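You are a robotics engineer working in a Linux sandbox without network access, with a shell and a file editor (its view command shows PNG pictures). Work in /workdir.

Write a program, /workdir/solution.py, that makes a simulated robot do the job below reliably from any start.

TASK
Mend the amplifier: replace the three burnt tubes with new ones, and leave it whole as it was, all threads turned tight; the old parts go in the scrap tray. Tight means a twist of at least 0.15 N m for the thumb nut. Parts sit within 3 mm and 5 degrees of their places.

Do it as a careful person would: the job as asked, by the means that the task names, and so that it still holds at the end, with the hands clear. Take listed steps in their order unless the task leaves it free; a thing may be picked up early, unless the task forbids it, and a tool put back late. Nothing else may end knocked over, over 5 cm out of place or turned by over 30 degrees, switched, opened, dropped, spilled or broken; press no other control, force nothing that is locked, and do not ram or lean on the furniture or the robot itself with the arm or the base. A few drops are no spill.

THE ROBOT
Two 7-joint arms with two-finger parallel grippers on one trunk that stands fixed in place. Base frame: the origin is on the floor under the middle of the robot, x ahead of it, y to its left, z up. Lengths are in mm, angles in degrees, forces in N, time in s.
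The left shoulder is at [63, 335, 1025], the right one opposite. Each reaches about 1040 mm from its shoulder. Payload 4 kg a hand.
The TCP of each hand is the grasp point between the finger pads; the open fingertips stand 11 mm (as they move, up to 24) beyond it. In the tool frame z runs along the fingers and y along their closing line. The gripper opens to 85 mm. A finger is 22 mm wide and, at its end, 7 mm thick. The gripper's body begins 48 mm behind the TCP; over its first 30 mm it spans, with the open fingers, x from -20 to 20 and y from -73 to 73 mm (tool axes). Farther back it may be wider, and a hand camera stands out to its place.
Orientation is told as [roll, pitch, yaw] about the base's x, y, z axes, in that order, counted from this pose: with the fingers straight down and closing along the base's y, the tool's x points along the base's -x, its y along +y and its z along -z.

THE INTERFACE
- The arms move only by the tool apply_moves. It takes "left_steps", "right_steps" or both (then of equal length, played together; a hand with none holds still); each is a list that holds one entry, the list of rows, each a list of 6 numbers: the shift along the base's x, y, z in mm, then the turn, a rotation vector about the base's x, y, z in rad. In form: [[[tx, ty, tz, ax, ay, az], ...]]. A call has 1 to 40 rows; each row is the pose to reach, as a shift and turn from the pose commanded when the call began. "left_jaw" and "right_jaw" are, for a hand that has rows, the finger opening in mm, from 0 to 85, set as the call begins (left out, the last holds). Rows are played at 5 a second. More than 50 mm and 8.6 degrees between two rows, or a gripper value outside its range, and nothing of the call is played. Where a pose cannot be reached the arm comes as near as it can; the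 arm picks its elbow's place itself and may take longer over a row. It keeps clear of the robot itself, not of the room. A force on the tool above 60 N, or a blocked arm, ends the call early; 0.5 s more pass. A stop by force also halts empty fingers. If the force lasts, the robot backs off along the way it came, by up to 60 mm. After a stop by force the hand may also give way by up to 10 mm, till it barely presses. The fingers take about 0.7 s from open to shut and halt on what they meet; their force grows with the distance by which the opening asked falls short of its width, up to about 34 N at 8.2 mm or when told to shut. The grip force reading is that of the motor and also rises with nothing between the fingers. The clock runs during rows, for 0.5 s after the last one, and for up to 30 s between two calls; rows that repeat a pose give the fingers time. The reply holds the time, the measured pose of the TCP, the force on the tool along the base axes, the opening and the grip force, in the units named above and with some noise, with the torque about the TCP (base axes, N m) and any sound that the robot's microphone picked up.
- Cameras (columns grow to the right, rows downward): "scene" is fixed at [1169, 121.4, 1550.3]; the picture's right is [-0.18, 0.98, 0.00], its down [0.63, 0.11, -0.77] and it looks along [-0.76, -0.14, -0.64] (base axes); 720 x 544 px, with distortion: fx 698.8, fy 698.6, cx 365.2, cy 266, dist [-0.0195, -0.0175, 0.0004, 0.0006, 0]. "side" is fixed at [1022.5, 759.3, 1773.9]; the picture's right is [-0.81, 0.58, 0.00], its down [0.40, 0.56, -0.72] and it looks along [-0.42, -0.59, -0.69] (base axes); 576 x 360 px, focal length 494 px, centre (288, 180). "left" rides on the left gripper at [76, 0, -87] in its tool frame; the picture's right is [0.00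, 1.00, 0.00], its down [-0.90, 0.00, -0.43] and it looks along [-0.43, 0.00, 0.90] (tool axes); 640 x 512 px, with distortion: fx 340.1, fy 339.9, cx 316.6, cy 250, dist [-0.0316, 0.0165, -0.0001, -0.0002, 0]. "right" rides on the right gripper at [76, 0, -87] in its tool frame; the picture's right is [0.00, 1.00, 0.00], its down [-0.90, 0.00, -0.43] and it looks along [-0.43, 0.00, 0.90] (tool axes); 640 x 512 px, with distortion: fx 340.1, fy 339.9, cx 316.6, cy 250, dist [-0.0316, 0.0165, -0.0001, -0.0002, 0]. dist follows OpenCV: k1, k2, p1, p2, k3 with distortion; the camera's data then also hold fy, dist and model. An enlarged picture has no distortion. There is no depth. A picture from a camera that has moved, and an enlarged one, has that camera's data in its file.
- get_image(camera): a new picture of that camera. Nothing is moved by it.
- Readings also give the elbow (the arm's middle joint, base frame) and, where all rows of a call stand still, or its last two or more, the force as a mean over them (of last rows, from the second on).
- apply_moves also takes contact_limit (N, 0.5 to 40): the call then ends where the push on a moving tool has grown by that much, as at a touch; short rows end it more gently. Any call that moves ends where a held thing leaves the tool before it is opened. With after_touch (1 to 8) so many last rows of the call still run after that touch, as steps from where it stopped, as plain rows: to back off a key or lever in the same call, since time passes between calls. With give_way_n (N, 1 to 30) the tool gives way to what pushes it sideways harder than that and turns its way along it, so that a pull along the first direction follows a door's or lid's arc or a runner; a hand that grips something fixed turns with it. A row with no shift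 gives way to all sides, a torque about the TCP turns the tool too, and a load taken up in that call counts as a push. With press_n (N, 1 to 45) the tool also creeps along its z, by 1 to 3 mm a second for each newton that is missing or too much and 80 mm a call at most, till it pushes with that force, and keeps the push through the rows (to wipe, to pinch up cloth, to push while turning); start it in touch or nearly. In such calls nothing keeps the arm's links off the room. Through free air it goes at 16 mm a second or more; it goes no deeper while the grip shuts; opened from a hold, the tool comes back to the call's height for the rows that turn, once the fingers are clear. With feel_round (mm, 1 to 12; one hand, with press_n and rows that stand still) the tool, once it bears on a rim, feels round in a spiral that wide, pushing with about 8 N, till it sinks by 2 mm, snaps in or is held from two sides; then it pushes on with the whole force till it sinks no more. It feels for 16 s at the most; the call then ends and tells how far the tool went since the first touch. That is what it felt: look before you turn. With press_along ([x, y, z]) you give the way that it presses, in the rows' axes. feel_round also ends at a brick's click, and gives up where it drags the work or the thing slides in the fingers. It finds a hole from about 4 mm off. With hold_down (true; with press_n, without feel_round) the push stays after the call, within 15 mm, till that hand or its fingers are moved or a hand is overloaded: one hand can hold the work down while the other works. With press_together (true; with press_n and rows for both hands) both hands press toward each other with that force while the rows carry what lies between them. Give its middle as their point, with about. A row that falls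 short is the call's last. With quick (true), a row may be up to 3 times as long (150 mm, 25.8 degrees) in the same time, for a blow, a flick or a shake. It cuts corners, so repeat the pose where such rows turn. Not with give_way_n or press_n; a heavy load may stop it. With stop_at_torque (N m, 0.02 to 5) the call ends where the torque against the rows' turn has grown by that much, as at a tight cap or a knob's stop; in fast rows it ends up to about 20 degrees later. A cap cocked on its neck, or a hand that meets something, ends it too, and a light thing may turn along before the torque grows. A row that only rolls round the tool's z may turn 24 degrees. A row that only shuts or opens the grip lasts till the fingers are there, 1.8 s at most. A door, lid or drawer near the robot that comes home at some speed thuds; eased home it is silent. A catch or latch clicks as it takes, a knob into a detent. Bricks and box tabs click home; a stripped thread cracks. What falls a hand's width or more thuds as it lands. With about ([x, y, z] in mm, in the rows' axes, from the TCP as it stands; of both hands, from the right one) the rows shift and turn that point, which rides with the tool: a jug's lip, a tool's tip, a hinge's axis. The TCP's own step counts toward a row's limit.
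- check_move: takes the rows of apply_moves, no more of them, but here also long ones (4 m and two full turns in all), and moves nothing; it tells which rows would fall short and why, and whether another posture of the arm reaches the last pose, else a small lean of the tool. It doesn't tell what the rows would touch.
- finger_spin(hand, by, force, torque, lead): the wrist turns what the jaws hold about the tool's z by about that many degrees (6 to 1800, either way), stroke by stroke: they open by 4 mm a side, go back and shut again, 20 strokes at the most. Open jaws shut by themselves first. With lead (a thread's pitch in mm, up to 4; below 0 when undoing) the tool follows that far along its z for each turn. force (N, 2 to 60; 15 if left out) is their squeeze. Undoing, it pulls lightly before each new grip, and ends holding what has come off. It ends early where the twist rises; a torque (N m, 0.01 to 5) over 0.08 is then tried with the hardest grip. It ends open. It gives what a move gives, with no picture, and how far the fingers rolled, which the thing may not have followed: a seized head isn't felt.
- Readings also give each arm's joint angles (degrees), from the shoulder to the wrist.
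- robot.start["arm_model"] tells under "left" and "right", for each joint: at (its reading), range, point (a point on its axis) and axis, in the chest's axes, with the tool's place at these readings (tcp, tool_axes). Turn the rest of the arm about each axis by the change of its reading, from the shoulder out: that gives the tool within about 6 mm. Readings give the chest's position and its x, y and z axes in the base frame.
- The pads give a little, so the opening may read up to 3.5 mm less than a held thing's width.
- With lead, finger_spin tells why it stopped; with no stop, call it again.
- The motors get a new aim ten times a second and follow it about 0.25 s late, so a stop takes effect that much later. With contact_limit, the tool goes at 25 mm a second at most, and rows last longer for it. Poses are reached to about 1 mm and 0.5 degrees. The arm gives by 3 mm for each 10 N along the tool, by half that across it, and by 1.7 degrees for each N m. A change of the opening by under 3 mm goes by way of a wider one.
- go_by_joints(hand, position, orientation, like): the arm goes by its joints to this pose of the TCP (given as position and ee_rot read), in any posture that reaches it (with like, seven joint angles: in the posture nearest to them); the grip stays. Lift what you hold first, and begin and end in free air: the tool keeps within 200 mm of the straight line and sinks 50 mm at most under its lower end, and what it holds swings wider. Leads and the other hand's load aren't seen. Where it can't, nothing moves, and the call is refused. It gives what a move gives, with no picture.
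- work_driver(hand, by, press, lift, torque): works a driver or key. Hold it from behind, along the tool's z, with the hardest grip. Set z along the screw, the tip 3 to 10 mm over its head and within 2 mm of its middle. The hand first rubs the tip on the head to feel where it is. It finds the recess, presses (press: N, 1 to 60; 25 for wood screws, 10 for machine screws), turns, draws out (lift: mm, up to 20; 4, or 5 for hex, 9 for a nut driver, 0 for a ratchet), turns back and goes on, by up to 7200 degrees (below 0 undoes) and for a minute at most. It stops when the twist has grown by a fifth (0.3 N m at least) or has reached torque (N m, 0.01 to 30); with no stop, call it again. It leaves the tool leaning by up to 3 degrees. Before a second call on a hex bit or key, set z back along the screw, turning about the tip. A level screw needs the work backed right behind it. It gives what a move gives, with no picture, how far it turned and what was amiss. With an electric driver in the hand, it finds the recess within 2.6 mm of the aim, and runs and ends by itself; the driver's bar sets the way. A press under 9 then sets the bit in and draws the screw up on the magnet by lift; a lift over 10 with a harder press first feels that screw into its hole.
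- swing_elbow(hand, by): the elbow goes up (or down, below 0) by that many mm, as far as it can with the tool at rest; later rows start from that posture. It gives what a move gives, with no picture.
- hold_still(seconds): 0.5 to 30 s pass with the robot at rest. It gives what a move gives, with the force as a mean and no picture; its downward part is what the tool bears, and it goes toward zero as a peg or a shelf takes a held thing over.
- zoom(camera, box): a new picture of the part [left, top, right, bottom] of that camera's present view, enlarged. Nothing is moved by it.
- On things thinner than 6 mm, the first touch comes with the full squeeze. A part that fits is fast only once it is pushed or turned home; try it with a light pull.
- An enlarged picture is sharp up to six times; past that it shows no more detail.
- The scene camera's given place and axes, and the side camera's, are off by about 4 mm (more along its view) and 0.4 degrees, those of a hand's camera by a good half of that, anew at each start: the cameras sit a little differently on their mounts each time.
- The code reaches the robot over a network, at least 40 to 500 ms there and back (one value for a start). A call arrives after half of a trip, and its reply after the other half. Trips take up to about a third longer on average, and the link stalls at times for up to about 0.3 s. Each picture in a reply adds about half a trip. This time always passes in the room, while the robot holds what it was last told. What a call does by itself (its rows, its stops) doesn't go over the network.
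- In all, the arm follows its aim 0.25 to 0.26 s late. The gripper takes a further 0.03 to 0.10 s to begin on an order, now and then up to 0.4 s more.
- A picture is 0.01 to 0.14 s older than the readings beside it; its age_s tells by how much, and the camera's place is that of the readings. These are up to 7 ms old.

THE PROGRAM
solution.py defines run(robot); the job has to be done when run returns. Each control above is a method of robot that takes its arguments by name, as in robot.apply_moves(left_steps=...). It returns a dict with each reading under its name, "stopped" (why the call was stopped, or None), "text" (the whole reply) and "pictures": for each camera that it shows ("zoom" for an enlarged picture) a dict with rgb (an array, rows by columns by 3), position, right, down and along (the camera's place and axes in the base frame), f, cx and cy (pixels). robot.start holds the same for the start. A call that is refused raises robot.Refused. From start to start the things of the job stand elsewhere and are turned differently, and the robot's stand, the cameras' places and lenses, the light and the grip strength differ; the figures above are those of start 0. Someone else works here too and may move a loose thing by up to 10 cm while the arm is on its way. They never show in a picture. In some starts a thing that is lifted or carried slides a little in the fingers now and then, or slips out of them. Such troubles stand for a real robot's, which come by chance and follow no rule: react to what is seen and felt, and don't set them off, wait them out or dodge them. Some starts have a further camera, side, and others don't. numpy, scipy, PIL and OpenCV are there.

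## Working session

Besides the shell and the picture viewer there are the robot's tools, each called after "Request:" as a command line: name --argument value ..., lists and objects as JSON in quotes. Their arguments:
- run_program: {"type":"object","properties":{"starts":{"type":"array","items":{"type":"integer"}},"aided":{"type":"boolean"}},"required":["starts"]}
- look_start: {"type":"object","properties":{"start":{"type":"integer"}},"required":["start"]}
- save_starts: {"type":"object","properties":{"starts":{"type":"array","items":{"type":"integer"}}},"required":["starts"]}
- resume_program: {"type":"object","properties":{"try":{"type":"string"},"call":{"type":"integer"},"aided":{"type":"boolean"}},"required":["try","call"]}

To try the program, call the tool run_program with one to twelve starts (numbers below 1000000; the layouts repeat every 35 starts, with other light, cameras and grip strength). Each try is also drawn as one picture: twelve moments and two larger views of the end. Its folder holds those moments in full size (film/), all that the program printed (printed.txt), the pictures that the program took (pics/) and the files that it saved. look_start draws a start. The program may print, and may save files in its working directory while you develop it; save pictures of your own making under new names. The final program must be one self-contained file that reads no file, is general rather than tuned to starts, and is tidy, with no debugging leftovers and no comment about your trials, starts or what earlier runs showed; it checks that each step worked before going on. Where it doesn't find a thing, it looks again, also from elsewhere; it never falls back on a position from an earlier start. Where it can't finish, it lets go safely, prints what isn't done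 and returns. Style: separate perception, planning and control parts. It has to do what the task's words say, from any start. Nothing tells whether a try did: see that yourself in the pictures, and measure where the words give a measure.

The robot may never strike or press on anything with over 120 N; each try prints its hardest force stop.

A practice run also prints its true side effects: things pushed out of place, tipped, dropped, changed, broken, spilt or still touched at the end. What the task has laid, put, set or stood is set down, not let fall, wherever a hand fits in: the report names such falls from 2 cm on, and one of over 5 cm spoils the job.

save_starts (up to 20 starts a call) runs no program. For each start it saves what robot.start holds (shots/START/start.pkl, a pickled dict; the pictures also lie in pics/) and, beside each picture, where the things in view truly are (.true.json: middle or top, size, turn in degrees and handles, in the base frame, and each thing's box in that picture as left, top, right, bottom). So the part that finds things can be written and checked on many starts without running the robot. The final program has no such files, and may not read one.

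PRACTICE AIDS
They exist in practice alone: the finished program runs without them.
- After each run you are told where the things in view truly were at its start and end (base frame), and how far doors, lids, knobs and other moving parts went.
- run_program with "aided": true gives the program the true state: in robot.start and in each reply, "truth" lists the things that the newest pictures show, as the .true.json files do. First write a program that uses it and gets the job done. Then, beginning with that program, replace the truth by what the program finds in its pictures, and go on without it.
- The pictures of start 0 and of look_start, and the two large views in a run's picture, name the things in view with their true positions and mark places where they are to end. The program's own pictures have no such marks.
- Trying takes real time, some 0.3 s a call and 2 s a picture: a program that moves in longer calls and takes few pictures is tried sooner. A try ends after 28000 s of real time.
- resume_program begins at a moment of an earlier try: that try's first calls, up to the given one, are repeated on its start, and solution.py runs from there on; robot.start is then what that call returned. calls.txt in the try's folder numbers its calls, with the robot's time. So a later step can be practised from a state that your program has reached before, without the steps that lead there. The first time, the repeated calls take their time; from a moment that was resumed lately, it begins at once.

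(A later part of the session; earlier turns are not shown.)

```bash
cd /workdir && cat src/24_find.py src/40_kin.py src/50_hand.py
```

```text
def half_turned(thing):
    return Thing(thing.shape, nudged(thing.pose, np.r_[0, 0, 0, 0, 0, np.pi], Pose(thing.middle)))


def refine(thing, views, others=()):
    """Fit a thing that rests on something, in the few views that show it best."""
    views = [view for view in views if view.sees(thing.pose.point(thing.shape.skin(12.0))).mean() > 0.3]
    if thing.shape.round:
        views = [view for view in views if not hidden(thing.middle[None], view.camera.p, others)[0]]
    views = sorted(views, key=lambda view: np.linalg.norm(view.camera.p - thing.middle) / view.f[0])[:4]
    if not 5 < thing.tilt < 175:
        return fit(thing, views, (6, 6, 0.5, 0, 0, 6), (4, 2.5, 1.5, 1, 0.8), others=others)
    return fit(thing, views, (6, 6, 3, 5, 5, 10), (4, 3, 2, 1.5, 1, 0.8), others=others)


def find(shape, plan, views, levels, others, thorough=False):
    """Where a shape may be, best first: a coarse search on the plan, then a fit in the views."""
    if shape.kind:
        tilts = (92, 106, 76) if thorough else (92,)
        searches = [(sum((upright(shape, z) for z in levels), []), 0.0)]
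        searches += [(sum((lying(shape, z, tilt) for z in levels[:None if thorough and tilt == 92 else 1]), []), 0.4) for tilt in tilts]
    elif shape.round:
        searches = [([resting(shape, spin([0, 1, 0], tilt), z) for z in levels for tilt in (0, 180)], 0.0)]
    else:
        yaws = np.arange(-90, 90, 3.0) if shape is GUARD or shape is TRAY else np.arange(-180, 180, 3.0)
        searches = [(sum((upright(shape, z, yaws) for z in levels), []), 0.0)]
    found = []
    for rests, on_wood in searches:
        guesses = plan.search(shape, rests, 30 if shape.round else 2, 12.0 if shape.round else 40.0, on_wood)
        guesses = [guess for guess in guesses if not any(guess.overlaps(other) for other in others)][:12]
        for guess in guesses:
            found.append(best_of(refine(way, views, others) for way in [guess] + [half_turned(guess)] * bool(on_wood)))
            if found[-1].support > PLAIN_TO_SEE and identify(found[-1], views, others).shape is shape:
                return [found[-1]]
    found = sorted(found, key=lambda thing: -thing.support)
    return [thing for i, thing in enumerate(found[:6]) if thing.support > WORTH_A_LOOK
            and not any(thing.overlaps(better) for better in found[:i]) and identify(thing, views, others).shape is shape]


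def identify(tube, views, others):
    """The power and the rectifier tube look alike: gives the one that fits better at this place."""
    if tube.shape.kind not in (POWER, RECTIFIER):
        return tube
    kind = POWER if tube.shape.kind is RECTIFIER else RECTIFIER
    rival = kind.new if tube.shape is tube.shape.kind.new else kind.burnt
    starts = [0.0] if tube.tilt < 5 else [0.0, tube.shape.kind.length - kind.length]
    return best_of([tube] + [refine(Thing(rival, tube.pose @ Pose([0, 0, z])), views, others) for z in starts])


def find_in_hand(load, view, others):
    """A held thing can only slide and turn between the pads."""
    hinge = Pose(view.tool.point([0, 0, 13]), view.tool.R)
    shifts = np.arange(-9, 9.1, 1.5)
    guesses = [load] + sweep(load, [view], hinge, [shifts, 0, shifts, 0, np.arange(-24, 24.1, 3), 0], others)
    fits = [fit(guess, [view], (3, 0.4, 3, 0.6, 6, 0.6 * (not load.shape.round)), (2, 1.3, 0.9, 0.6, 0.5), hinge, others)
            for guess in guesses]
    return fits[0] if fits[0].support > 0.9 * best_of(fits).support else best_of(fits)


def cap_brightness(tube, views, others):
    """How bright the top of a tube is. A burnt tube's is white, a sound one's mirrors the dark room."""
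    length = tube.shape.kind.length
    points = tube.pose.point(np.vstack([ring(r, length - 1.0, spacing=1.0)[:, :3] for r in (2, 4, 6)]))
    values = [view.colours(points[view.sees(points) & ~hidden(points, view.camera.p, others)]).mean(axis=-1) for view in views]
    return float(np.median(np.concatenate(values))) if sum(map(len, values)) > 10 else np.nan


WORTH_A_LOOK, LIKELY, PLAIN_TO_SEE = 0.14, 0.28, 0.38


class Relief:
    """How high the other things on the bench may be, and where the bench is bare."""

    CLUTTER, UNSEEN = 36.0, 150.0

    def __init__(self, plan, level):
        self.low, self.cell, self.level = plan.low, plan.CELL, level
        self.points = plan.lattice(level, 1)
        first = round(level / plan.LEVEL_STEP)
        self.heights = np.full(plan.size, self.CLUTTER)
        for step in (7, 4, 2, 0):
            self.heights[ndimage.binary_opening(plan.wood(first + step)[0] > 0.8, iterations=2)] = step * plan.LEVEL_STEP
        self.heights = ndimage.median_filter(self.heights, 3)
        self.bare = ndimage.binary_closing(plan.wood(first)[1] > 0.6, iterations=2)

    def erase(self, thing):
        """A known thing needs no place in the relief."""
        near = np.linalg.norm(self.points - thing.middle, axis=-1) < thing.shape.extent + 40
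        under = np.min([thing.distance(self.points[near] + UP * z) for z in (2, 14, 28)], axis=0) < 7
        self.heights[near] = np.where(under, 0.0, self.heights[near])

    def top(self, points):
        cells = np.round((points[:, :2] - self.low) / self.cell).astype(int)
        inside = np.clip(cells, 0, np.array(self.heights.shape) - 1)
        heights = np.where(cells[:, 0] > inside[:, 0], self.UNSEEN, self.heights[tuple(inside.T)])
        return self.level + heights


class Scene:
    """What is known of the bench: the things of the job by their shapes, and the relief of the rest."""

    def __init__(self):
        self.things, self.relief, self.level = {}, None, None

    def __getitem__(self, shape):
        return self.things[shape]

    def __contains__(self, shape):
        return shape in self.things

    def put(self, thing):
        self.things[thing.shape] = thing
        return thing

    def drop(self, shape):
        self.things.pop(shape, None)

    def without(self, *shapes):
        return [thing for shape, thing in self.things.items() if shape not in shapes]

    def riders(self, base):
        """The things that stand on or in the amplifier or the tray."""
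        if base not in (AMPLIFIER, TRAY) or base not in self:
            return []
        return [thing for thing in self.without(AMPLIFIER, TRAY, HOLDER) if self.is_on(thing, base)]

    def is_on(self, thing, base):
        place = self[base].pose.local(thing.middle)
        return bool(np.all(place[:2] > base.low[:2] + 4) and np.all(place[:2] < base.high[:2] - 4)
                    and (base is TRAY or place[2] > CHASSIS_LEVEL))

    def move(self, thing):
        """Note a thing's new pose; what rides on it goes along."""
        for rider in self.riders(thing.shape):
            self.put(Thing(rider.shape, thing.pose @ self[thing.shape].pose.inverse() @ rider.pose, rider.support))
        return self.put(thing)

    def levels_near(self, point, radius):
        """The heights at which something may rest near this point; the bench comes first."""
        tops = {HOLDER: [14.0], TRAY: [TRAY_FLOOR], AMPLIFIER: [CHASSIS_LEVEL, TRANSFORMER_LEVEL], GUARD: [0.0]}
        return [self.level] + [self[shape].pose.p[2] + z for shape in tops if shape in self for z in tops[shape]
                               if np.linalg.norm((self[shape].middle - point)[:2]) < radius + shape.extent]

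class Kinematics:
    """An arm as ball, hinge and ball joint, measured from the robot's own model of it."""

    ELBOW_SWINGS = (20.0, 35.0, 5.0, 50.0, 65.0)

    def __init__(self, model, chest):
        axes, points = np.array(model["axis"], float), np.array(model["point"], float)
        self.limits = np.array(model["range"], float)
        self.shoulder = chest.point([points[0][0], points[0][1], points[1][2]])
        self.outward = np.sign(self.shoulder[1])
        self.upper = abs((points[3] - points[1]) @ axes[2])
        self.fore = abs((points[5] - points[3]) @ axes[4])
        self.hand = np.linalg.norm(np.array(model["tcp"]) - points[5])
        straighten, self.signs = np.eye(3), np.ones(7)
        for i, (axis, reading) in enumerate(zip(axes, model["at"])):
            self.signs[i] = np.sign((straighten @ axis)[1 if i % 2 else 2])
            straighten = straighten @ spin(axis, -reading)
        self.flange = straighten @ np.array(model["tool_axes"], float).T

    def wrist(self, pose):
        return pose.p - self.hand * pose.axis

    def slack(self, pose):
        """How much farther the wrist could go from the shoulder."""
        return self.upper + self.fore - np.linalg.norm(self.wrist(pose) - self.shoulder)

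    def tool_rotation(self, joints):
        R = np.eye(3)
        for i, angle in enumerate(np.asarray(joints) * self.signs):
            R = R @ spin([0, 1, 0] if i % 2 else UP, angle)
        return R @ self.flange

    def solve(self, pose, swing):
        """Joint angles with the elbow swung outward by this angle from its highest place."""
        line = self.wrist(pose) - self.shoulder
        span = min(np.linalg.norm(line), self.upper + self.fore - 0.5)
        line = unit(line)
        high = unit(UP - line * line[2])
        aside = np.cos(np.radians(swing)) * high + np.sin(np.radians(swing)) * self.outward * np.cross(high, line)
        along = (span ** 2 + self.upper ** 2 - self.fore ** 2) / (2 * span)
        elbow = along * line + np.sqrt(max(self.upper ** 2 - along ** 2, 0.0)) * aside
        upper, fore, hinge = unit(elbow), unit(span * line - elbow), np.cross(aside, line)
        first = np.column_stack([np.cross(hinge, upper), hinge, upper])
        last = np.column_stack([np.cross(hinge, fore), hinge, fore]).T @ pose.R @ self.flange.T
        angles = self._ball(first) + [angle_between(upper, fore)] + self._ball(last)
        return np.array(angles) * self.signs

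    @staticmethod
    def _ball(R):
        return list(np.degrees([np.arctan2(R[1, 2], R[0, 2]), np.arccos(np.clip(R[2, 2], -1, 1)),
                                np.arctan2(R[2, 1], -R[2, 0])]))

    def margin(self, joints):
        """Degrees that are left to the nearest joint limit, or to a straight wrist."""
        room = np.minimum(joints - self.limits[:, 0], self.limits[:, 1] - joints)
        return min(np.delete(room, 3).min(), self.limits[3, 1] - joints[3], abs(joints[5]) - 5.0)

    def posture(self, poses):
        """The elbow swing that suits all these poses best: (margin, joints at the first pose)."""
        best = None
        for rank, swing in enumerate(self.ELBOW_SWINGS):
            joints = [self.solve(pose, swing) for pose in poses]
            margin = min(self.margin(q) for q in joints)
            if best is None or min(margin, 25.0) - 2 * rank > best[0]:
                best = (min(margin, 25.0) - 2 * rank, margin, joints[0])
        return best[1], best[2]

    def comfort(self, poses):
        """Above zero where the arm can take all these poses; the larger, the easier."""
        slack = min(self.slack(pose) for pose in poses) - 8.0
        return slack if slack < 0 else min(slack / 2, self.posture(poses)[0] - 5.0)


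# ======================================================================================
# Control
# ======================================================================================

class Trouble(Exception):
    """A step did not work out; the message says what is wrong."""


class Hand:
    """One arm with its gripper and camera."""

    ROW_SECONDS = 0.2
    MAX_ROWS = 40

    def __init__(self, robot, name, readings):
        self.robot, self.name, self.readings = robot, name, readings
        start = robot.start
        chest = Pose(start["chest position"], np.array(start["chest axes"], float).T)
        self.arm = Kinematics(start["arm_model"][name], chest)
        self.mount = Pose([0, 0, 0])

    def call(self, control, **arguments):
        reply = getattr(self.robot, control)(**arguments)
        self.readings.update({k: v for k, v in reply.items() if k.startswith(("left_", "right_"))})
        return reply

    def reading(self, key):
        return np.array(self.readings[f"{self.name}_{key}"], float)

    @property
    def pose(self):
        turn = Rotation.from_euler("xyz", self.reading("ee_rot"), degrees=True).as_matrix()
        return Pose(self.reading("position"), turn @ TOOL_DOWN)

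    @property
    def opening(self):
        return float(self.reading("opening"))

    def force(self):
        """The force on the tool at rest, as a mean."""
        self.call("hold_still", seconds=0.5)
        return self.reading("ft_force")

    def play(self, rows, jaw=None, **options):
        options[f"{self.name}_steps"] = [[[float(v) for v in row] for row in rows]]
        if jaw is not None:
            options[f"{self.name}_jaw"] = float(np.clip(jaw, 0, 85))
        return self.call("apply_moves", **options)

    def set_jaw(self, jaw):
        self.play([np.zeros(6)] * 2, jaw)
        return self.opening

    @staticmethod
    def rows_to(origin, poses):
        return [np.r_[pose.p - origin.p, rotvec(pose.R @ origin.R.T)] for pose in poses]

    def sample(self, waypoints, speed, turn_speed):
        """Poses, one a row, along straight pieces through the waypoints; the ends are eased."""
        points = [self.pose] + list(waypoints)
        times = [0.0]
            distance, angle = a.gap(b)
            times.append(times[-1] + max(distance / speed, angle / turn_speed, 1e-6))
        full = int(np.ceil(times[-1] / self.ROW_SECONDS))
        steps = np.array([0.5] + [1.0] * (full - 1) + [0.5, 0.2]) if full > 1 else np.array([0.7, 0.3])
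        poses = []
        for t in np.cumsum(steps) / steps.sum() * times[-1]:
            i = min(int(np.searchsorted(times, t)), len(times) - 1)
            poses.append(points[i - 1].toward(points[i], (t - times[i - 1]) / (times[i] - times[i - 1])))
        return poses

    def glide(self, *waypoints, jaw=None, speed=150.0, turn_speed=38.0, **options):
        """Go through the waypoints. Returns why the move was stopped, or None."""
        poses = self.sample(waypoints, speed, turn_speed)
        origin = self.pose
        while poses:
            count = 1
            while count < min(len(poses), self.MAX_ROWS) and origin.gap(poses[count])[1] < 170.0:
                count += 1
            part, poses = poses[:count], poses[count:]
            stopped = self.play(self.rows_to(origin, part), jaw, **options)["stopped"]
            if stopped:
                return stopped
            origin, jaw = self.pose, None
            if poses and np.any(np.array(origin.gap(part[-1])) > (15.0, 4.0)):
                return "the arm fell short"
            origin = part[-1]
        return None

    def settle(self, pose, within=0.35, tries=3):
        """Take out what is left of the distance to a pose."""
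        for _ in range(tries):
            distance, angle = self.pose.gap(pose)
            if distance < within and angle < within:
                break
            self.glide(pose, speed=60.0)
        return self.pose.gap(pose)[0]

    def jump(self, pose, also=()):
        """Go by the joints, through free air, in a posture that suits the poses to come too."""
        like = self.arm.posture([pose, *also])[1]
        angles = Rotation.from_matrix(pose.R @ TOOL_DOWN).as_euler("xyz", degrees=True)
        self.call("go_by_joints", hand=self.name, position=[float(v) for v in pose.p],
                  orientation=[float(v) for v in angles], like=[float(v) for v in like])

    def winding(self, start, goal):
        """Waypoints on a straight line that turn the way round that the wrist's range allows."""
        roll_from = self.arm.posture([start])[1][6]
        roll_from += 360.0 * round((self.reading("joint angles")[6] - roll_from) / 360.0) * (self.pose.gap(start)[1] < 45)
        q0, q1 = self.arm.posture([start])[1], self.arm.posture([goal])[1]
        q0[6] = roll_from
        swing = turn_onto(start.axis, goal.axis)
        roll = np.degrees(rotvec(goal.R @ (swing @ start.R).T) @ goal.axis)
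        expected, R = 0.0, start.R
        for share in np.linspace(0.125, 1.0, 8):
            following = self.arm.tool_rotation(q0 + (q1 - q0) * share)
            expected += np.degrees(rotvec(following @ R.T) @ following[:, 2])
            R = following
        roll += 360.0 * round((expected - roll) / 360.0)
        count = max(1, int(np.ceil(abs(roll) / 45.0)))
        return [Pose(start.p + (goal.p - start.p) * s, from_rotvec(rotvec(swing) * s) @ start.R @ yawed(roll * s))
                for s in np.arange(1, count + 1) / count]
```

```bash
cd /workdir && cat dev/aid.py dev/c5.py dev/c6.py
```

```text
import pickle,time
np.set_printoptions(precision=1,suppress=True)
LOG=[]
def snap(H,tag,box=None):
    r=H.call('get_image',camera=H.name) if box is None else H.call('zoom',camera=H.name,box=[float(b) for b in box])
    pic=dict(list(r['pictures'].values())[0]); 
    pic.update(tag=tag,hand=H.name,tcp=H.pose.p,R=H.pose.R,opening=H.opening,truth=r.get('truth'),joints=H.reading('joint angles'))
    LOG.append(pic); return pic
def dump():
    for p in LOG:
        if 'rgb' in p: p['png']=cv2.imencode('.png',p.pop('rgb'))[1]
    pickle.dump(LOG,open('log.pkl','wb'))
def show(H,tag=''):
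    print(tag,H.name,H.reading('position'),H.reading('ee_rot'),'F',H.reading('ft_force'),'T',list(H.readings[H.name+'_ft_torque']),'op',H.opening,'q',H.reading('joint angles').round())
def cam_pose(cam,yaw,lean):
    R=tool_axes(yaw,lean); return Pose(np.array(cam,float)-R@[76,0,-87],R)
def pix(H,P):
    l=H.pose.local(P)-[76,0,-87]; z=l@[-0.431,0,0.9024]
    return np.array([316.6+340*l[1]/z,250+340*(l@[-0.9024,0,-0.431])/z]),z
def box_at(H,P,size):
    c,z=pix(H,P); h=max(43,340*size/z/2); w=h*1.25
    c=np.clip(c,[w,h],[640-w,512-h])
    return [c[0]-w,c[1]-h,c[0]+w,c[1]+h]
def look_pose(target,dist,yaw,elev):
    R=tool_axes(yaw,64.5-elev-8); d=yawed(yaw)@[np.cos(np.radians(elev)),0,-np.sin(np.radians(elev))]
    return Pose(np.array(target)-d*dist-R@[76,0,-87],R)
def go(H,P,**k):
    return H.glide(*H.winding(H.pose,P),**k)
def known(name):
    out={}
    for p in LOG:
        for t in p['truth'] or []:
            if t['name']==name: out[t['size'][0],t['centre'][2]>870]=t
    return out
def txt(r): return [l for l in r['text'].split('\n') if not l.startswith(('left','right','chest','time_s'))]
def tru(pic,*names):
    return [(t['name'],t['centre'],t['yaw'],t['tilt']) for t in pic['truth'] if t['name'] in names]
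def grasp_at(point,R,depth):
    return Pose(np.array(point)-R[:,2]*depth,R)
def move(H,P,z=1010):
    a=H.pose; a=a.at_height(max(z,a.p[2])); b=P.at_height(max(z,P.p[2]))
    return H.glide(a,*H.winding(a,b),P)
def goto(H,P):
    way=H.winding(H.pose,P); poses=H.sample(way,200,40)
    ok=len(poses)<=40 and abs(H.arm.posture([P])[1][6]-H.reading('joint angles')[6])<160
    if ok:
        r=H.call('check_move',**{H.name+'_steps':[[[float(v) for v in row] for row in H.rows_to(H.pose,poses)]]})
        ok='every row is in reach' in r['text']
    if ok: H.glide(*way,speed=200,turn_speed=40)
    if not ok or H.pose.gap(P)[0]>8 or H.pose.gap(P)[1]>4:
        try: H.jump(P)
        except Exception as e: print('refused',H.name,P.p,str(e)[:200])
    return ok
import builtins
def print(*a,**k):
    with open('log.txt','a') as f: builtins.print(*a,file=f,**k)
def survey(robot,L,R):
    L.glide(L.pose.at_height(1170)); goto(L,Pose([350,450,1150],tool_axes(40)))
    R.glide(R.pose.at_height(1170))
    for c,y,l in [([420,-300,1230],-10,10),([400,-60,1230],20,10)]:
        goto(R,cam_pose(c,y,l)); snap(R,'over')
    N=np.array(list(known('tube guard').values())[0]['centre'])+[0,0,6]; ay=list(known('tube guard').values())[0]['yaw']+90
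    def calib(H):
        for y,es in [(0,[60,50,40]),(90,[70,60,50,90,100,110,120]),(180,[95,105,115,125]),(270,[70,60,50,90,100,110,120])][::1 if H is L else -1]:
            for e in es:
                P=look_pose(N,200,ay+y,e)
                if H.arm.comfort([P])>3 and P.p[2]>1010: break
            else: continue
            goto(H,P);H.call('hold_still',seconds=0.5); snap(H,'guard')
    calib(R)
    def scan(H,c,y,l):
        P=cam_pose(c,y,l)
        for k in range(12):
            if H.arm.comfort([P])>3: break
            P=P.shifted(unit((H.arm.shoulder-P.p)*[1,1,0])*15)
        goto(H,P)
        snap(H,'scan');snap(H,'scanz',[0,20,330,284]);snap(H,'scanz',[310,20,640,284])
    ys=N[1]
    scan(R,[650,ys-200,1130],75,20)
    goto(R,Pose([380,-420,1130],tool_axes(-50)))
    scan(L,[420,ys+430,1110],15,18);scan(L,[420,ys+230,1110],5,18)
    calib(L)
    scan(L,[660,ys+330,1120],-80,10);scan(L,[620,ys+540,1110],-90,10);scan(L,[620,ys+170,1130],90,10)
    for t in [t for k,t in known('tube').items() if not k[1]]:
        c=np.array(t['centre']); b=bearing(c-L.arm.shoulder); n=0
        for y,e in [(b+50,62),(b+110,62),(b+180,112),(b+180,122),(b+30,50),(b+180,132)]:
            P=look_pose(c,300,y,e)
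            if L.arm.comfort([P])<3 or P.p[2]<(1000 if np.hypot(*(P.p-N)[:2])<260 else 940): continue
            a=L.pose
            L.glide(a.at_height(max(a.p[2],1050)));goto(L,P.at_height(max(P.p[2],1050)));L.glide(P)
            snap(L,'tube',box_at(L,c,130)); n+=1
            if n==2: break
    L.glide(L.pose.at_height(1100))
    return N,ay
def travel(H,P,z):
    a=H.pose; H.glide(a.at_height(max(z,a.p[2]))); goto(H,P.at_height(max(z,P.p[2])))
    s=H.glide(P,contact_limit=None) if 0 else H.glide(P)
    if s: print('TRAVEL STOP',s)
def latest(name,size=None,near=None):
    for p in LOG[::-1]:
        ts=[t for t in p['truth'] or [] if t['name']==name and (size is None or t['size'][0]==size) and (near is None or near(t))]
        if ts: return ts[0]
def run(robot):
    rd=dict(robot.start); L=Hand(robot,'left',rd); R=Hand(robot,'right',rd)
    PL,PR=Pose([350,450,1150],tool_axes(50)),Pose([380,-420,1130],tool_axes(-50))
    try:
        N,ay=survey(robot,L,R); goto(L,PL)
        a,b=np.array(latest('burnt tube',32)['centre']),np.array(latest('tube',21,lambda t:t['centre'][2]>870)['centre'])
        ay=(ay+bearing(a-b)-90)/2; A=Pose([N[0],N[1],800],yawed(ay))
        t=latest('scrap tray'); ty=t['yaw']+90;T=Pose(np.r_[t['centre'][:2],804],yawed(ty))
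        P=Pose(A.point([0,0,170]),tool_axes(ay-150))
        R.set_jaw(45);travel(R,P.raised(40),1050);snap(R,'nut',box_at(R,A.point([0,0,150]),70));R.glide(P,contact_limit=6);R.settle(P);show(R)
        for i in range(4):
            r=R.call('finger_spin',hand='right',by=-1800,force=20,lead=-1.0);print(txt(r),r['time_s']);show(R)
            if r['stopped']: break
        R.glide(R.pose.raised(22),speed=40);snap(R,'nutheld',[250,270,390,382])
        P=Pose(T.point([0,52,26]),tool_axes(ty-180))
        travel(R,P.raised(12),1010);snap(R,'nutheld',[250,270,390,382]);print(R.glide(P.raised(-5),contact_limit=3));show(R,'nut down')
        R.set_jaw(40);R.glide(R.pose.raised(60));print(tru(snap(R,'nutdown'),'thumb nut'))
        G=grasp_at(A.point([0,0,138]),tool_axes(ay-90,-15),10)
        R.set_jaw(70);travel(R,G.raised(50),1010);snap(R,'guard1');R.glide(G,contact_limit=6);R.settle(G);R.set_jaw(0);show(R,'guard');snap(R,'guardheld')
        R.glide(G.raised(52),speed=40);G2=G.shifted(A.R@[71.5,0,0])
        R.glide(G2.raised(52),speed=80);R.glide(G2.raised(-20),speed=80);R.settle(G2.raised(-20));print(tru(snap(R,'guardheld'),'tube guard'))
        print(R.glide(G2.raised(-60),contact_limit=3));show(R,'guard down');R.set_jaw(70);R.glide(R.pose.raised(110));print(tru(snap(R,'guarddown'),'tube guard'))
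        assert latest('tube guard')['centre'][2]<905
        for u,top,lane,tilt in [(82,131,40,55),(36,127,-40,55),(-40,105,0,50)]:
            G=grasp_at(A.point([0,u,top-16]),tool_axes(ay+90,12),11)
            R.set_jaw(44);travel(R,G.raised(50),1010);snap(R,'burnt');print(R.glide(G,contact_limit=6));R.settle(G);R.set_jaw(0);show(R,'tube');snap(R,'burntheld',[226,205,406,349])
            held=G.inverse()@Pose(A.point([0,u,52.5]))
            R.glide(G.raised(20),speed=20);show(R,'pulled')
            D=Pose(T.point([lane,10,9]),yawed(ty-90)@spin([0,1,0],tilt)@yawed(-(ay+90)))@held.inverse()
            print('comfort',R.arm.comfort([D]))
            travel(R,D.raised(30),1045);print(tru(snap(R,'burntheld',[226,205,406,349]),'burnt tube'));print(R.glide(D.raised(-8),contact_limit=3));show(R,'laid');print(R.pose.p-D.p)
            R.set_jaw(40);R.glide(R.pose.raised(80));print(tru(snap(R,'tray'),'burnt tube','thumb nut'))
        R.glide(R.pose.at_height(1050));goto(R,PR)
        L.set_jaw(85);travel(L,look_pose(A.point([0,20,60]),260,ay-90,65),1050);snap(L,'sockets')
        for size,u,h,offs in [(30,36,74.5,[(0,3),(0,2),(2,0),(0,-2),(-2,0),(0,1),(0,0)]),(32,82,78.5,[(0,3.5)]),(21,-40,53,[(0,3),(0,2),(2,0),(0,-2),(-2,0),(0,1),(0,0)])]:
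            t=latest('tube',size,lambda t:t['centre'][2]<870);c=np.array(t['centre']);z0=800 if c[2]-h/2<807 else 814
            ys=[y for y in (-90,-60,-120,-30,0,-150) if L.arm.comfort([grasp_at([c[0],c[1],z0+h-14],tool_axes(ay+y,12),11).raised(k) for k in(0,80)])>0]
            if t['tilt']>5 or not ys: print('skip',size);continue
            G=grasp_at([c[0],c[1],z0+h-14],tool_axes(ay+ys[0],12),11)
            L.set_jaw(55);travel(L,G.raised(70),1020)
            snap(L,'pre',box_at(L,c,110));c2=np.array(latest('tube',size,lambda t:t['centre'][2]<870)['centre'])
            if np.linalg.norm(c2-c)>2: print('MOVED',c,c2);G=G.shifted(c2-c);c=c2;L.glide(G.raised(70))
            L.glide(G,contact_limit=5);L.settle(G);L.set_jaw(0);show(L,'grasp');snap(L,'held0',[226,205,406,349])
            held=L.pose.inverse()@Pose([c[0],c[1],z0],yawed(ys[0]+90))
            S=Pose(A.point([0,u,52.5]))@held.inverse()
            L.glide(G.raised(20),speed=40)
            travel(L,S.raised(25),1045);L.settle(S.raised(25));snap(L,'held1',[226,205,406,349]);snap(L,'hover')
            t=latest('tube',size,lambda t:np.linalg.norm(t['centre']-L.pose.p)<70);print('in hand',size,t and (A.local(t['centre'])-[0,u,52.5+25+h/2],t['tilt']))
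            if t is None: print('LOST',tru(LOG[-1],'tube'));continue
            for dv,du in offs:
                Q=S.shifted(A.R@[dv,du,0]);L.glide(Q.raised(13),speed=40);L.settle(Q.raised(13))
                st=L.glide(Q.raised(-2),speed=8,contact_limit=4); f=L.force()
                print('off',dv,du,'stop' if st else 'free',A.R.T@(L.pose.p-S.p),f)
                if u==82 or L.pose.p[2]-S.p[2]<5: break
                L.glide(L.pose.raised(6),speed=40)
            if L.pose.p[2]-S.p[2]>=5:
                r=L.play([np.zeros(6)]*2,press_n=12,feel_round=5,press_along=[0,0,-1]);print(txt(r),r['time_s'],A.R.T@(L.pose.p-S.p),L.force())
            for lim in (4,8,12):
                if L.force()[2]>10: break
                r=L.play([[0,0,-k,0,0,0] for k in (1.5,3,4.5,6,7.5,9)],contact_limit=lim);print('push',lim,bool(r['stopped']),[x for x in txt(r) if not x.startswith('stop')],A.R.T@(L.pose.p-S.p),L.force())
            snap(L,'in',[226,205,406,349]);t=latest('tube',size,lambda t:np.linalg.norm(t['centre']-L.pose.p)<70);print('in',t and (A.local(t['centre'])-[0,u,52.5+h/2],t['tilt']))
            for k in range(7):
                L.play([[0,0,1.0,0,0,0]]*2); f=L.force(); print(' pull',round(L.pose.p[2]-S.p[2],1),f)
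                if f[2]<-1.5: break
            L.play([[0,0,-k,0,0,0] for k in (1.5,3,4.5,6,7.5,9)],contact_limit=8)
            L.set_jaw(44);L.glide(L.pose.raised(70));snap(L,'done');t=latest('tube',size,lambda t:np.linalg.norm(t['centre']-A.point([0,u,90]))<35);print('done',t and (A.local(t['centre'])-[0,u,52.5+h/2],t['tilt']))
        L.glide(L.pose.at_height(1050));goto(L,PL)
        R.set_jaw(72);G0=grasp_at(A.point([0,0,138]),tool_axes(ay-90,-15),10)
        travel(R,G0.shifted(A.R@[71.5,0,0]).raised(45),1030);snap(R,'guard2');t=latest('tube guard');print(t)
        dy=t['yaw']+90-ay; G=grasp_at(t['centre'],tool_axes(ay+dy-90,-15),10)
        print(R.glide(G,contact_limit=6));R.settle(G);R.set_jaw(0);show(R,'guard');snap(R,'guardheld')
        R.glide(G.raised(20),speed=40);R.glide(G.at_height(G0.p[2]+52));R.glide(G0.raised(52),speed=80);R.glide(G0.raised(27),speed=60);R.settle(G0.raised(27));snap(R,'guardover')
        t=latest('tube guard');print('over',A.local(t['centre']),t['yaw']+90-ay,t['tilt'])
        print(R.glide(G0.raised(-4),speed=15,contact_limit=4),A.R.T@(R.pose.p-G0.p),R.force())
        if R.pose.p[2]-G0.p[2]>3:
            r=R.play([np.zeros(6)]*2,press_n=8,feel_round=4,press_along=[0,0,-1]);print(txt(r),A.R.T@(R.pose.p-G0.p),R.force())
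        R.set_jaw(70);R.glide(R.pose.raised(70));snap(R,'guardback');t=latest('tube guard');print('back',A.local(t['centre']),t['yaw']+90-ay,t['tilt'])
        assert t['centre'][2]<940
        P=Pose(T.point([0,52,26]),tool_axes(ty-180));R.set_jaw(40);travel(R,P.raised(70),1010);snap(R,'nut2',box_at(R,T.point([0,52,10]),70))
        c=np.array(latest('thumb nut')['centre']);P=Pose(c+[0,0,19],tool_axes(ty-180));R.glide(P.raised(20));print(R.glide(P,contact_limit=5));R.settle(P);R.set_jaw(0);show(R,'nut');snap(R,'nutheld',[250,270,390,382])
        P=Pose(A.point([0,0,170]),tool_axes(ay-150));R.glide(R.pose.raised(20),speed=40);travel(R,P.raised(24),1010);R.settle(P.raised(24));snap(R,'nutover',[250,250,390,362])
        t=latest('thumb nut');print('over',A.local(t['centre']),t['tilt'])
        print(R.glide(P,speed=10,contact_limit=3),A.R.T@(R.pose.p-P.p),R.force());snap(R,'nuton',[250,250,390,362])
        for i in range(5):
            r=R.call('finger_spin',hand='right',by=1800,force=20,lead=1.0,torque=0.25);print(txt(r),r['time_s']);show(R);snap(R,'nutspin',[250,250,390,362]);t=latest('thumb nut');print(A.local(t['centre']),t['yaw'],t['tilt'])
            if r['stopped']: break
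        R.set_jaw(45);R.glide(R.pose.raised(80));snap(R,'end')
    except Exception as e:
        import traceback;print(traceback.format_exc())
    finally: dump()
def run(robot):
    rd=dict(robot.start); L=Hand(robot,'left',rd); R=Hand(robot,'right',rd)
    PL,PR=Pose([350,450,1150],tool_axes(50)),Pose([380,-420,1130],tool_axes(-50))
    try:
        L.glide(L.pose.at_height(1170)); goto(L,PL)
        R.glide(R.pose.at_height(1170));goto(R,cam_pose([400,-100,1230],20,10)); snap(R,'over')
        t=latest('thumb nut');A=Pose(np.r_[t['centre'][:2],800],yawed(latest('tube guard')['yaw']+90));ay=A.yaw
        V={(605,-45):(0,0,0),(541,1):(1.5,0,0),(564,-88):(0,4,0),(544,-146):(0,8,0),(534,-18):(3,0,0),(529,-16):(0,0,1)}
        off,tilt,rel=min(V.items(),key=lambda kv:np.hypot(*(np.array(kv[0])-A.p[:2])))[1];print('variant',off,tilt,rel)
        P=Pose(A.point([0,0,170]),tool_axes(ay-150))
        R.set_jaw(45);travel(R,P.raised(40),1010);R.glide(P);R.settle(P);show(R)
        def nut(tag):
            snap(R,tag,[250,250,390,362]);t=latest('thumb nut');print(tag,A.local(t['centre']),t['yaw'],t['tilt'])
        for i in range(6):
            r=R.call('finger_spin',hand='right',by=-1800,force=20,lead=-1.0);print(txt(r),r['time_s']);show(R);nut('un')
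            if r['stopped'] and 'come off' in r['stopped']: break
            if r['stopped']:
                R.set_jaw(0);print('pull',R.glide(R.pose.raised(8),speed=10,contact_limit=4),R.force());show(R);nut('pull')
                if R.force()[2]>-2: break
        R.glide(R.pose.raised(20),speed=40);nut('held')
        Q=Pose(A.point([0,0,144]).tolist(),np.eye(3));P2=Pose(Q.p+[off,0,0],spin([0,1,0],tilt))@Q.inverse()@P
        R.glide(P2.raised(24));R.settle(P2.raised(24));nut('over')
        print(R.glide(P2,speed=10,contact_limit=3),R.pose.p-P2.p,R.force());nut('on')
        if R.pose.p[2]-P2.p[2]>13.5:
            r=R.play([np.zeros(6)]*2,press_n=6,feel_round=4,press_along=[0,0,-1]);print(txt(r),R.pose.p-P2.p,R.force());nut('felt')
        if rel: R.set_jaw(35);nut('released')
        for i in range(6):
            r=R.call('finger_spin',hand='right',by=1800,force=20,lead=1.0,torque=0.25);print(txt(r),r['time_s']);show(R);nut('spin')
            if r['stopped']: break
        R.set_jaw(0);R.force();show(R,'gripped')
        for k in range(3):
            r=R.play([[0,0,0,0,0,-np.radians(a)] for a in np.arange(1,11)*1.5],stop_at_torque=0.3);print(txt(r));R.force();show(R,'twist');nut('tw')
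            if r['stopped']: break
        R.set_jaw(45);R.glide(R.pose.raised(80));snap(R,'end')
    except Exception as e:
        import traceback;print(traceback.format_exc())
    finally: dump()
```

```bash
cd /workdir && cat dev/lab.py dev/cal.py dev/s1.py dev/util.py summ.py; ls runs; ls runs/014_*/ | head -30
```

```text
import sys,glob,time,os
sys.path.insert(0,'/workdir/dev')
from util import loadlog,sheet,save
for f in sorted(glob.glob('/workdir/src/*.py')):
    exec(compile(open(f).read(),f,'exec'))
np.set_printoptions(precision=2,suppress=True,linewidth=170)
def views_of(L,mounts,*tags,hand=None):
    o=[]
    for p in L:
        if p['tag'] in tags and hand in (None,p['hand']):
            v=View(p,mounts[p['hand']],p['opening']); v.pic=p; o.append(v)
    return o
def truth(pics,name,size=None,near=None):
    for p in pics:
        for t in p['truth'] or []:
            if t['name']==name and (size is None or t['size'][0]==size) and (near is None or near(t)): return t
def draw(view,things,zoom=1,crop=None,others=()):
    im=view.rgb.copy(); im=(255*(im/255.)**0.7).astype(np.uint8)
    im[view.clear()==0]=(im[view.clear()==0]*0.8+[0,0,40]).astype(np.uint8)
    im=cv2.resize(im,None,fx=zoom,fy=zoom,interpolation=cv2.INTER_CUBIC); al=[]
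    for t in things:
        e=placed(t.outline(view,others),t.pose)
        if not len(e): continue
        tr=view.trace(e,1)[2]
        uv=(view.project(e[:,:3])[0]+0.5)*zoom-0.5; al.append(uv)
        for (u,v),q in zip(uv,tr): cv2.circle(im,(int(round(u)),int(round(v))),1 if zoom>1 else 0,(0,255,0) if q>0.3 else (255,0,255),-1)
    if crop and al:
        al=np.vstack(al); c=(al.min(0)+al.max(0))/2; h=max(np.ptp(al,axis=0).max()*crop/2,20)
        im=cv2.getRectSubPix(im,(int(2*h),int(2*h)),tuple(map(float,c)))
    return im
RUNS=sorted(glob.glob('/workdir/runs/012_*')+glob.glob('/workdir/runs/013_*'))
import pickle
def calibrated(d):
    C=pickle.load(open('/workdir/dev/cal.pkl','rb'))[d]; M={}
    for h,(p,R) in C[0].items(): M[h]=Mount(); M[h].error=Pose(p,R)
    return loadlog(d),M,Pose(C[1]*[1,1,0]+[0,0,800],C[2])
def mean_ortho(items,xr,yr,res,plane):
    X,Y=np.meshgrid(np.arange(*xr,res),np.arange(*yr,res)); P=plane(X,Y); S=0;N=1e-3
    for v,pose in items:
        w=pose.point(P); m=v.sees(w)[...,None]; c=v.colours(w); S=S+c*m; N=N+m; v.release()
    return np.clip(255*(S/N/255)**0.7,0,255).astype(np.uint8)
from util import grid
KIND={32:RECTIFIER,30:POWER,21:PREAMP}
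def rz_map(items,rs,zs,blur=0.15,shape=None,arc=80):
    S=0;N=1e-6
    for v,pose in items:
        eye=pose.local(v.camera.p); t=np.arctan2(eye[1],eye[0])+np.radians(np.linspace(-arc,arc,25))
        R,Z,T=np.meshgrid(rs,zs,t); P=pose.point(np.stack([R*np.cos(T),R*np.sin(T),Z],-1)); tan=np.stack([-np.sin(T),np.cos(T),0*T],-1)@pose.R.T
        uv,dep=v.project(P); n=unit(v.project(P+0.1*tan)[0]-uv)[...,::-1]*[-1,1]
        f=sample(v.edge_field(blur*v.f[0]/np.median(dep)),uv); d=np.stack([n[...,0]**2-n[...,1]**2,2*n[...,0]*n[...,1]],-1)
        sz=np.linalg.norm(f,axis=-1)+1e-9; q=np.clip((f*d).sum(-1)/sz,0,1)**3*sz/(sz+0.05); m=v.sees(P)
        S=S+(q*m).sum(-1); N=N+m.sum(-1); v.release()
    return S/N
def rz_show(S,rs,zs,k=5,gain=None):
    im=cv2.applyColorMap(np.clip(S*255/(gain or S.max()),0,255).astype(np.uint8),cv2.COLORMAP_INFERNO)[::-1,:,::-1]
    im=cv2.resize(np.ascontiguousarray(im),None,fx=k,fy=k,interpolation=cv2.INTER_CUBIC)
    for r in range(int(np.ceil(rs[0])),int(rs[-1])+1):
        if r%5==0: u=int((r-rs[0])/(rs[1]-rs[0])*k+k/2); cv2.line(im,(u,0),(u,im.shape[0]),(0,110,110)); cv2.putText(im,str(r),(u,25),0,0.4,(0,255,0))
    for z in range(int(np.ceil(zs[0])),int(zs[-1])+1):
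        if z%5==0: u=int((zs[-1]-z)/(zs[1]-zs[0])*k+k/2); cv2.line(im,(0,u),(im.shape[1],u),(0,110,110)); cv2.putText(im,str(z),(2,u),0,0.4,(0,255,0))
    return im
def peaks(S,rs,zs,n=10):
    m=(S==ndimage.maximum_filter(S,7)); i,j=np.nonzero(m); o=np.argsort(-S[i,j])[:n]
    return [(round(float(zs[i[k]]),2),round(float(rs[j[k]]),2),round(float(S[i[k],j[k]]),2)) for k in o]
def standing(L,size):
    t=truth(L,'tube',size,lambda t:t['centre'][2]<870)
    if t is None or t['tilt']>3: return None
    return Pose([t['centre'][0],t['centre'][1],800 if t['foot_top_z'][0]<807 else 814])
def learn(L,M,A):
    X,Y=np.meshgrid(np.arange(470,760,4.),np.arange(A.p[1]-400,A.p[1]+580,4.)); P=np.stack([X,Y,800+0*X],-1)
    for h in M: M[h].learn_wood(np.vstack([v.colours(P)[v.sees(P)] for v in views_of(L,M,'scan','over',hand=h)]))
exec(open('/workdir/dev/lab.py').read())
import pickle
C={};E=[]
for d in RUNS:
    L=loadlog(d); M={'left':Mount(),'right':Mount()}
    t=truth(L,'tube guard'); G=Pose(np.r_[t['centre'][:2],944],yawed(t['yaw']+90)); o=[]
    for h in M:
        V=views_of(L,M,'guard',hand=h); t0=time.time()
        g=fit(Thing(GUARD,G),V,(30,30,10,0,0,30),(5,4,2.5),mount=M[h])
        V=views_of(L,M,'guard','scan','over','scanz',hand=h)
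        g=fit(g,V,(30,30,10,0,0,30),(2.5,1.5,1,1,0.7,0.7),mount=M[h]); o.append(g.pose)
        print(d[-8:],h,len(V),g.pose.p-G.p,round(g.pose.yaw-G.yaw,2),round(g.support,2),M[h].error.p,np.degrees(rotvec(M[h].error.R)),round(time.time()-t0,2))
    E.append(np.r_[o[0].p-o[1].p,o[0].yaw-o[1].yaw,o[0].p-G.p,o[1].p-G.p])
    C[d]=({h:(M[h].error.p,M[h].error.R) for h in M},o[0].toward(o[1],0.5).p,o[0].toward(o[1],0.5).R)
pickle.dump(C,open('dev/cal.pkl','wb'))
print(np.mean(E,0),np.std(E,0))
import sys,glob; sys.path.insert(0,'dev')
from util import *
ims=[];lab=[]
for d in sorted(glob.glob('runs/013_*'))+sorted(glob.glob('runs/012_*')):
    L=loadlog(d); last={}
    for i,p in enumerate(L):
        for t in p['truth'] or []:
            if t['name'] in('scrap tray','tube holder','headphone amplifier') or (t['name']=='tube' and t['centre'][2]<860 and p['tag'] in('scan','scanz','over','guard','tube','pre','sockets')):
                k=(t['name'],t['size'][0]); c=np.array(t['centre'])
                if k in last and np.linalg.norm(c-last[k])>3: print(d[-10:],i,p['tag'],k,last[k],c)
                last[k]=c
    if '013' in d:
        H=[p for p in L if p['tag']=='burntheld']
        for a,b in zip(H[::2],H[1::2]):
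            o=[]
            for p in (a,b):
                t=min([t for t in p['truth'] if t['name']=='burnt tube'],key=lambda t:np.linalg.norm(t['centre']-p['tcp']))
                o.append((t['centre']-p['tcp'])@p['R'])
            print(d[-8:],'burnt',t['size'][0],(o[1]-o[0]).round(1),t['tilt'],end=' | ')
        print()
import numpy as np, cv2, json, glob
def load(f):
    f=f.replace('.png','').replace('.json','')
    c=json.load(open(f+'.json')); c={k:(np.array(v) if isinstance(v,list) else v) for k,v in c.items()}
    c['rgb']=cv2.imread(f+'.png')[:,:,::-1].copy(); return c
def proj(c,P):
    P=np.asarray(P,float)-c['position']; z=P@c['along']; x=P@c['right']/z; y=P@c['down']/z
    if 'dist' in c:
        k1,k2,p1,p2,k3=c['dist']; r=x*x+y*y; g=1+k1*r+k2*r*r
        x,y=x*g+2*p1*x*y+p2*(r+2*x*x),y*g+p1*(r+2*y*y)+2*p2*x*y
    return np.stack([c['cx']+c['f']*x,c['cy']+c.get('fy',c['f'])*y],-1)
def ortho(c,o,ex,ey,xr,yr,res):
    X,Y=np.meshgrid(np.arange(*xr,res),np.arange(*yr,res))
    uv=proj(c,np.array(o)+X[...,None]*np.array(ex)+Y[...,None]*np.array(ey)).astype(np.float32)
    return cv2.remap(c['rgb'],uv[...,0],uv[...,1],cv2.INTER_LINEAR)
def grid(im,xr,yr,res,step=20):
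    im=im.copy()
    for x in range(int(np.ceil(xr[0]/step))*step,xr[1],step):
        u=int((x-xr[0])/res); cv2.line(im,(u,0),(u,8),(0,255,0)); cv2.putText(im,str(x),(u-8,20),0,0.35,(0,255,0))
        for y in range(int(np.ceil(yr[0]/step))*step,yr[1],step): cv2.circle(im,(u,int((y-yr[0])/res)),1,(0,255,0),-1)
    for y in range(int(np.ceil(yr[0]/step))*step,yr[1],step):
        v=int((y-yr[0])/res); cv2.putText(im,str(y),(2,v+3),0,0.35,(0,255,0))
    return im
def save(f,im): cv2.imwrite(f,im[:,:,::-1] if im.ndim==3 else im)
import pickle
def loadlog(d):
    L=pickle.load(open(d+'/log.pkl','rb'))
    for p in L:
        if 'png' in p: p['rgb']=cv2.imdecode(p.pop('png'),1)
    return L
def sheet(ims,out='/workdir/m.png',cols=4,w=480,labels=None):
    o=[]
    for i,im in enumerate(ims):
        h=int(round(im.shape[0]*w/im.shape[1])); im=cv2.resize(np.ascontiguousarray(im),(w,h),interpolation=cv2.INTER_AREA if w<im.shape[1] else cv2.INTER_CUBIC)
        if im.ndim==2: im=np.dstack([im]*3)
        cv2.putText(im,str(labels[i] if labels else i),(2,12),0,0.45,(0,255,0),1); o.append(im)
    H=max(i.shape[0] for i in o); o=[np.pad(i,((0,H-i.shape[0]),(0,0),(0,0))) for i in o]
    while len(o)%cols: o.append(np.zeros_like(o[0]))
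    save(out,np.vstack([np.hstack(o[i:i+cols]) for i in range(0,len(o),cols)]))
import json,glob,pickle,sys
def things(s):
    th={}
    for f in glob.glob(f'shots/{s}/pics/*.true.json'):
        for t in json.load(open(f))['things']:
            if 'centre' in t: th[(t['name'],tuple(t['centre']))]=t
    return list(th.values())
if __name__=='__main__':
  for s in range(40):
    th=things(s)
    o=f'{s}: '
    for t in sorted(th,key=lambda t:(t['name'],t['size'][0])):
        c=[int(v) for v in t['centre']]
        if t['name']=='headphone amplifier': o+=f"A({c[0]},{c[1]},{t['yaw']:.0f}) "
        if t['name']=='scrap tray': o+=f"S({c[0]},{c[1]}) "
        if t['name']=='tube holder': o+=f"H({c[0]},{c[1]},{t['yaw']:.0f}) "
        if t['name']=='tube' and c[2]<870: o+=f"t{t['size'][0]:.0f}({c[0]},{c[1]},{c[2]}{' L'+str(t['tilt']) if t['tilt'] else ''}) "
    print(o)
003_start0
004_start0
005_start0
006_start0
007_start0
008_start0
009_start1
009_start5
010_start1
010_start4
010_start9
011_start4
012_start0
012_start11
012_start13
012_start2
012_start21
012_start28
012_start31
012_start33
012_start34
012_start5
012_start6
012_start8
013_start1
013_start17
013_start22
013_start25
013_start26
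013_start29
013_start4
013_start7
014_start17
014_start22
014_start25
014_start26
014_start29
014_start4
runs/014_start17/:
calls.txt
film
film.png
log.pkl
log.txt
pics
printed.txt
solution.py

runs/014_start22/:
calls.txt
film
film.png
log.pkl
log.txt
pics
printed.txt
solution.py

runs/014_start25/:
calls.txt
film
film.png
log.pkl
log.txt
pics
printed.txt
solution.py
```

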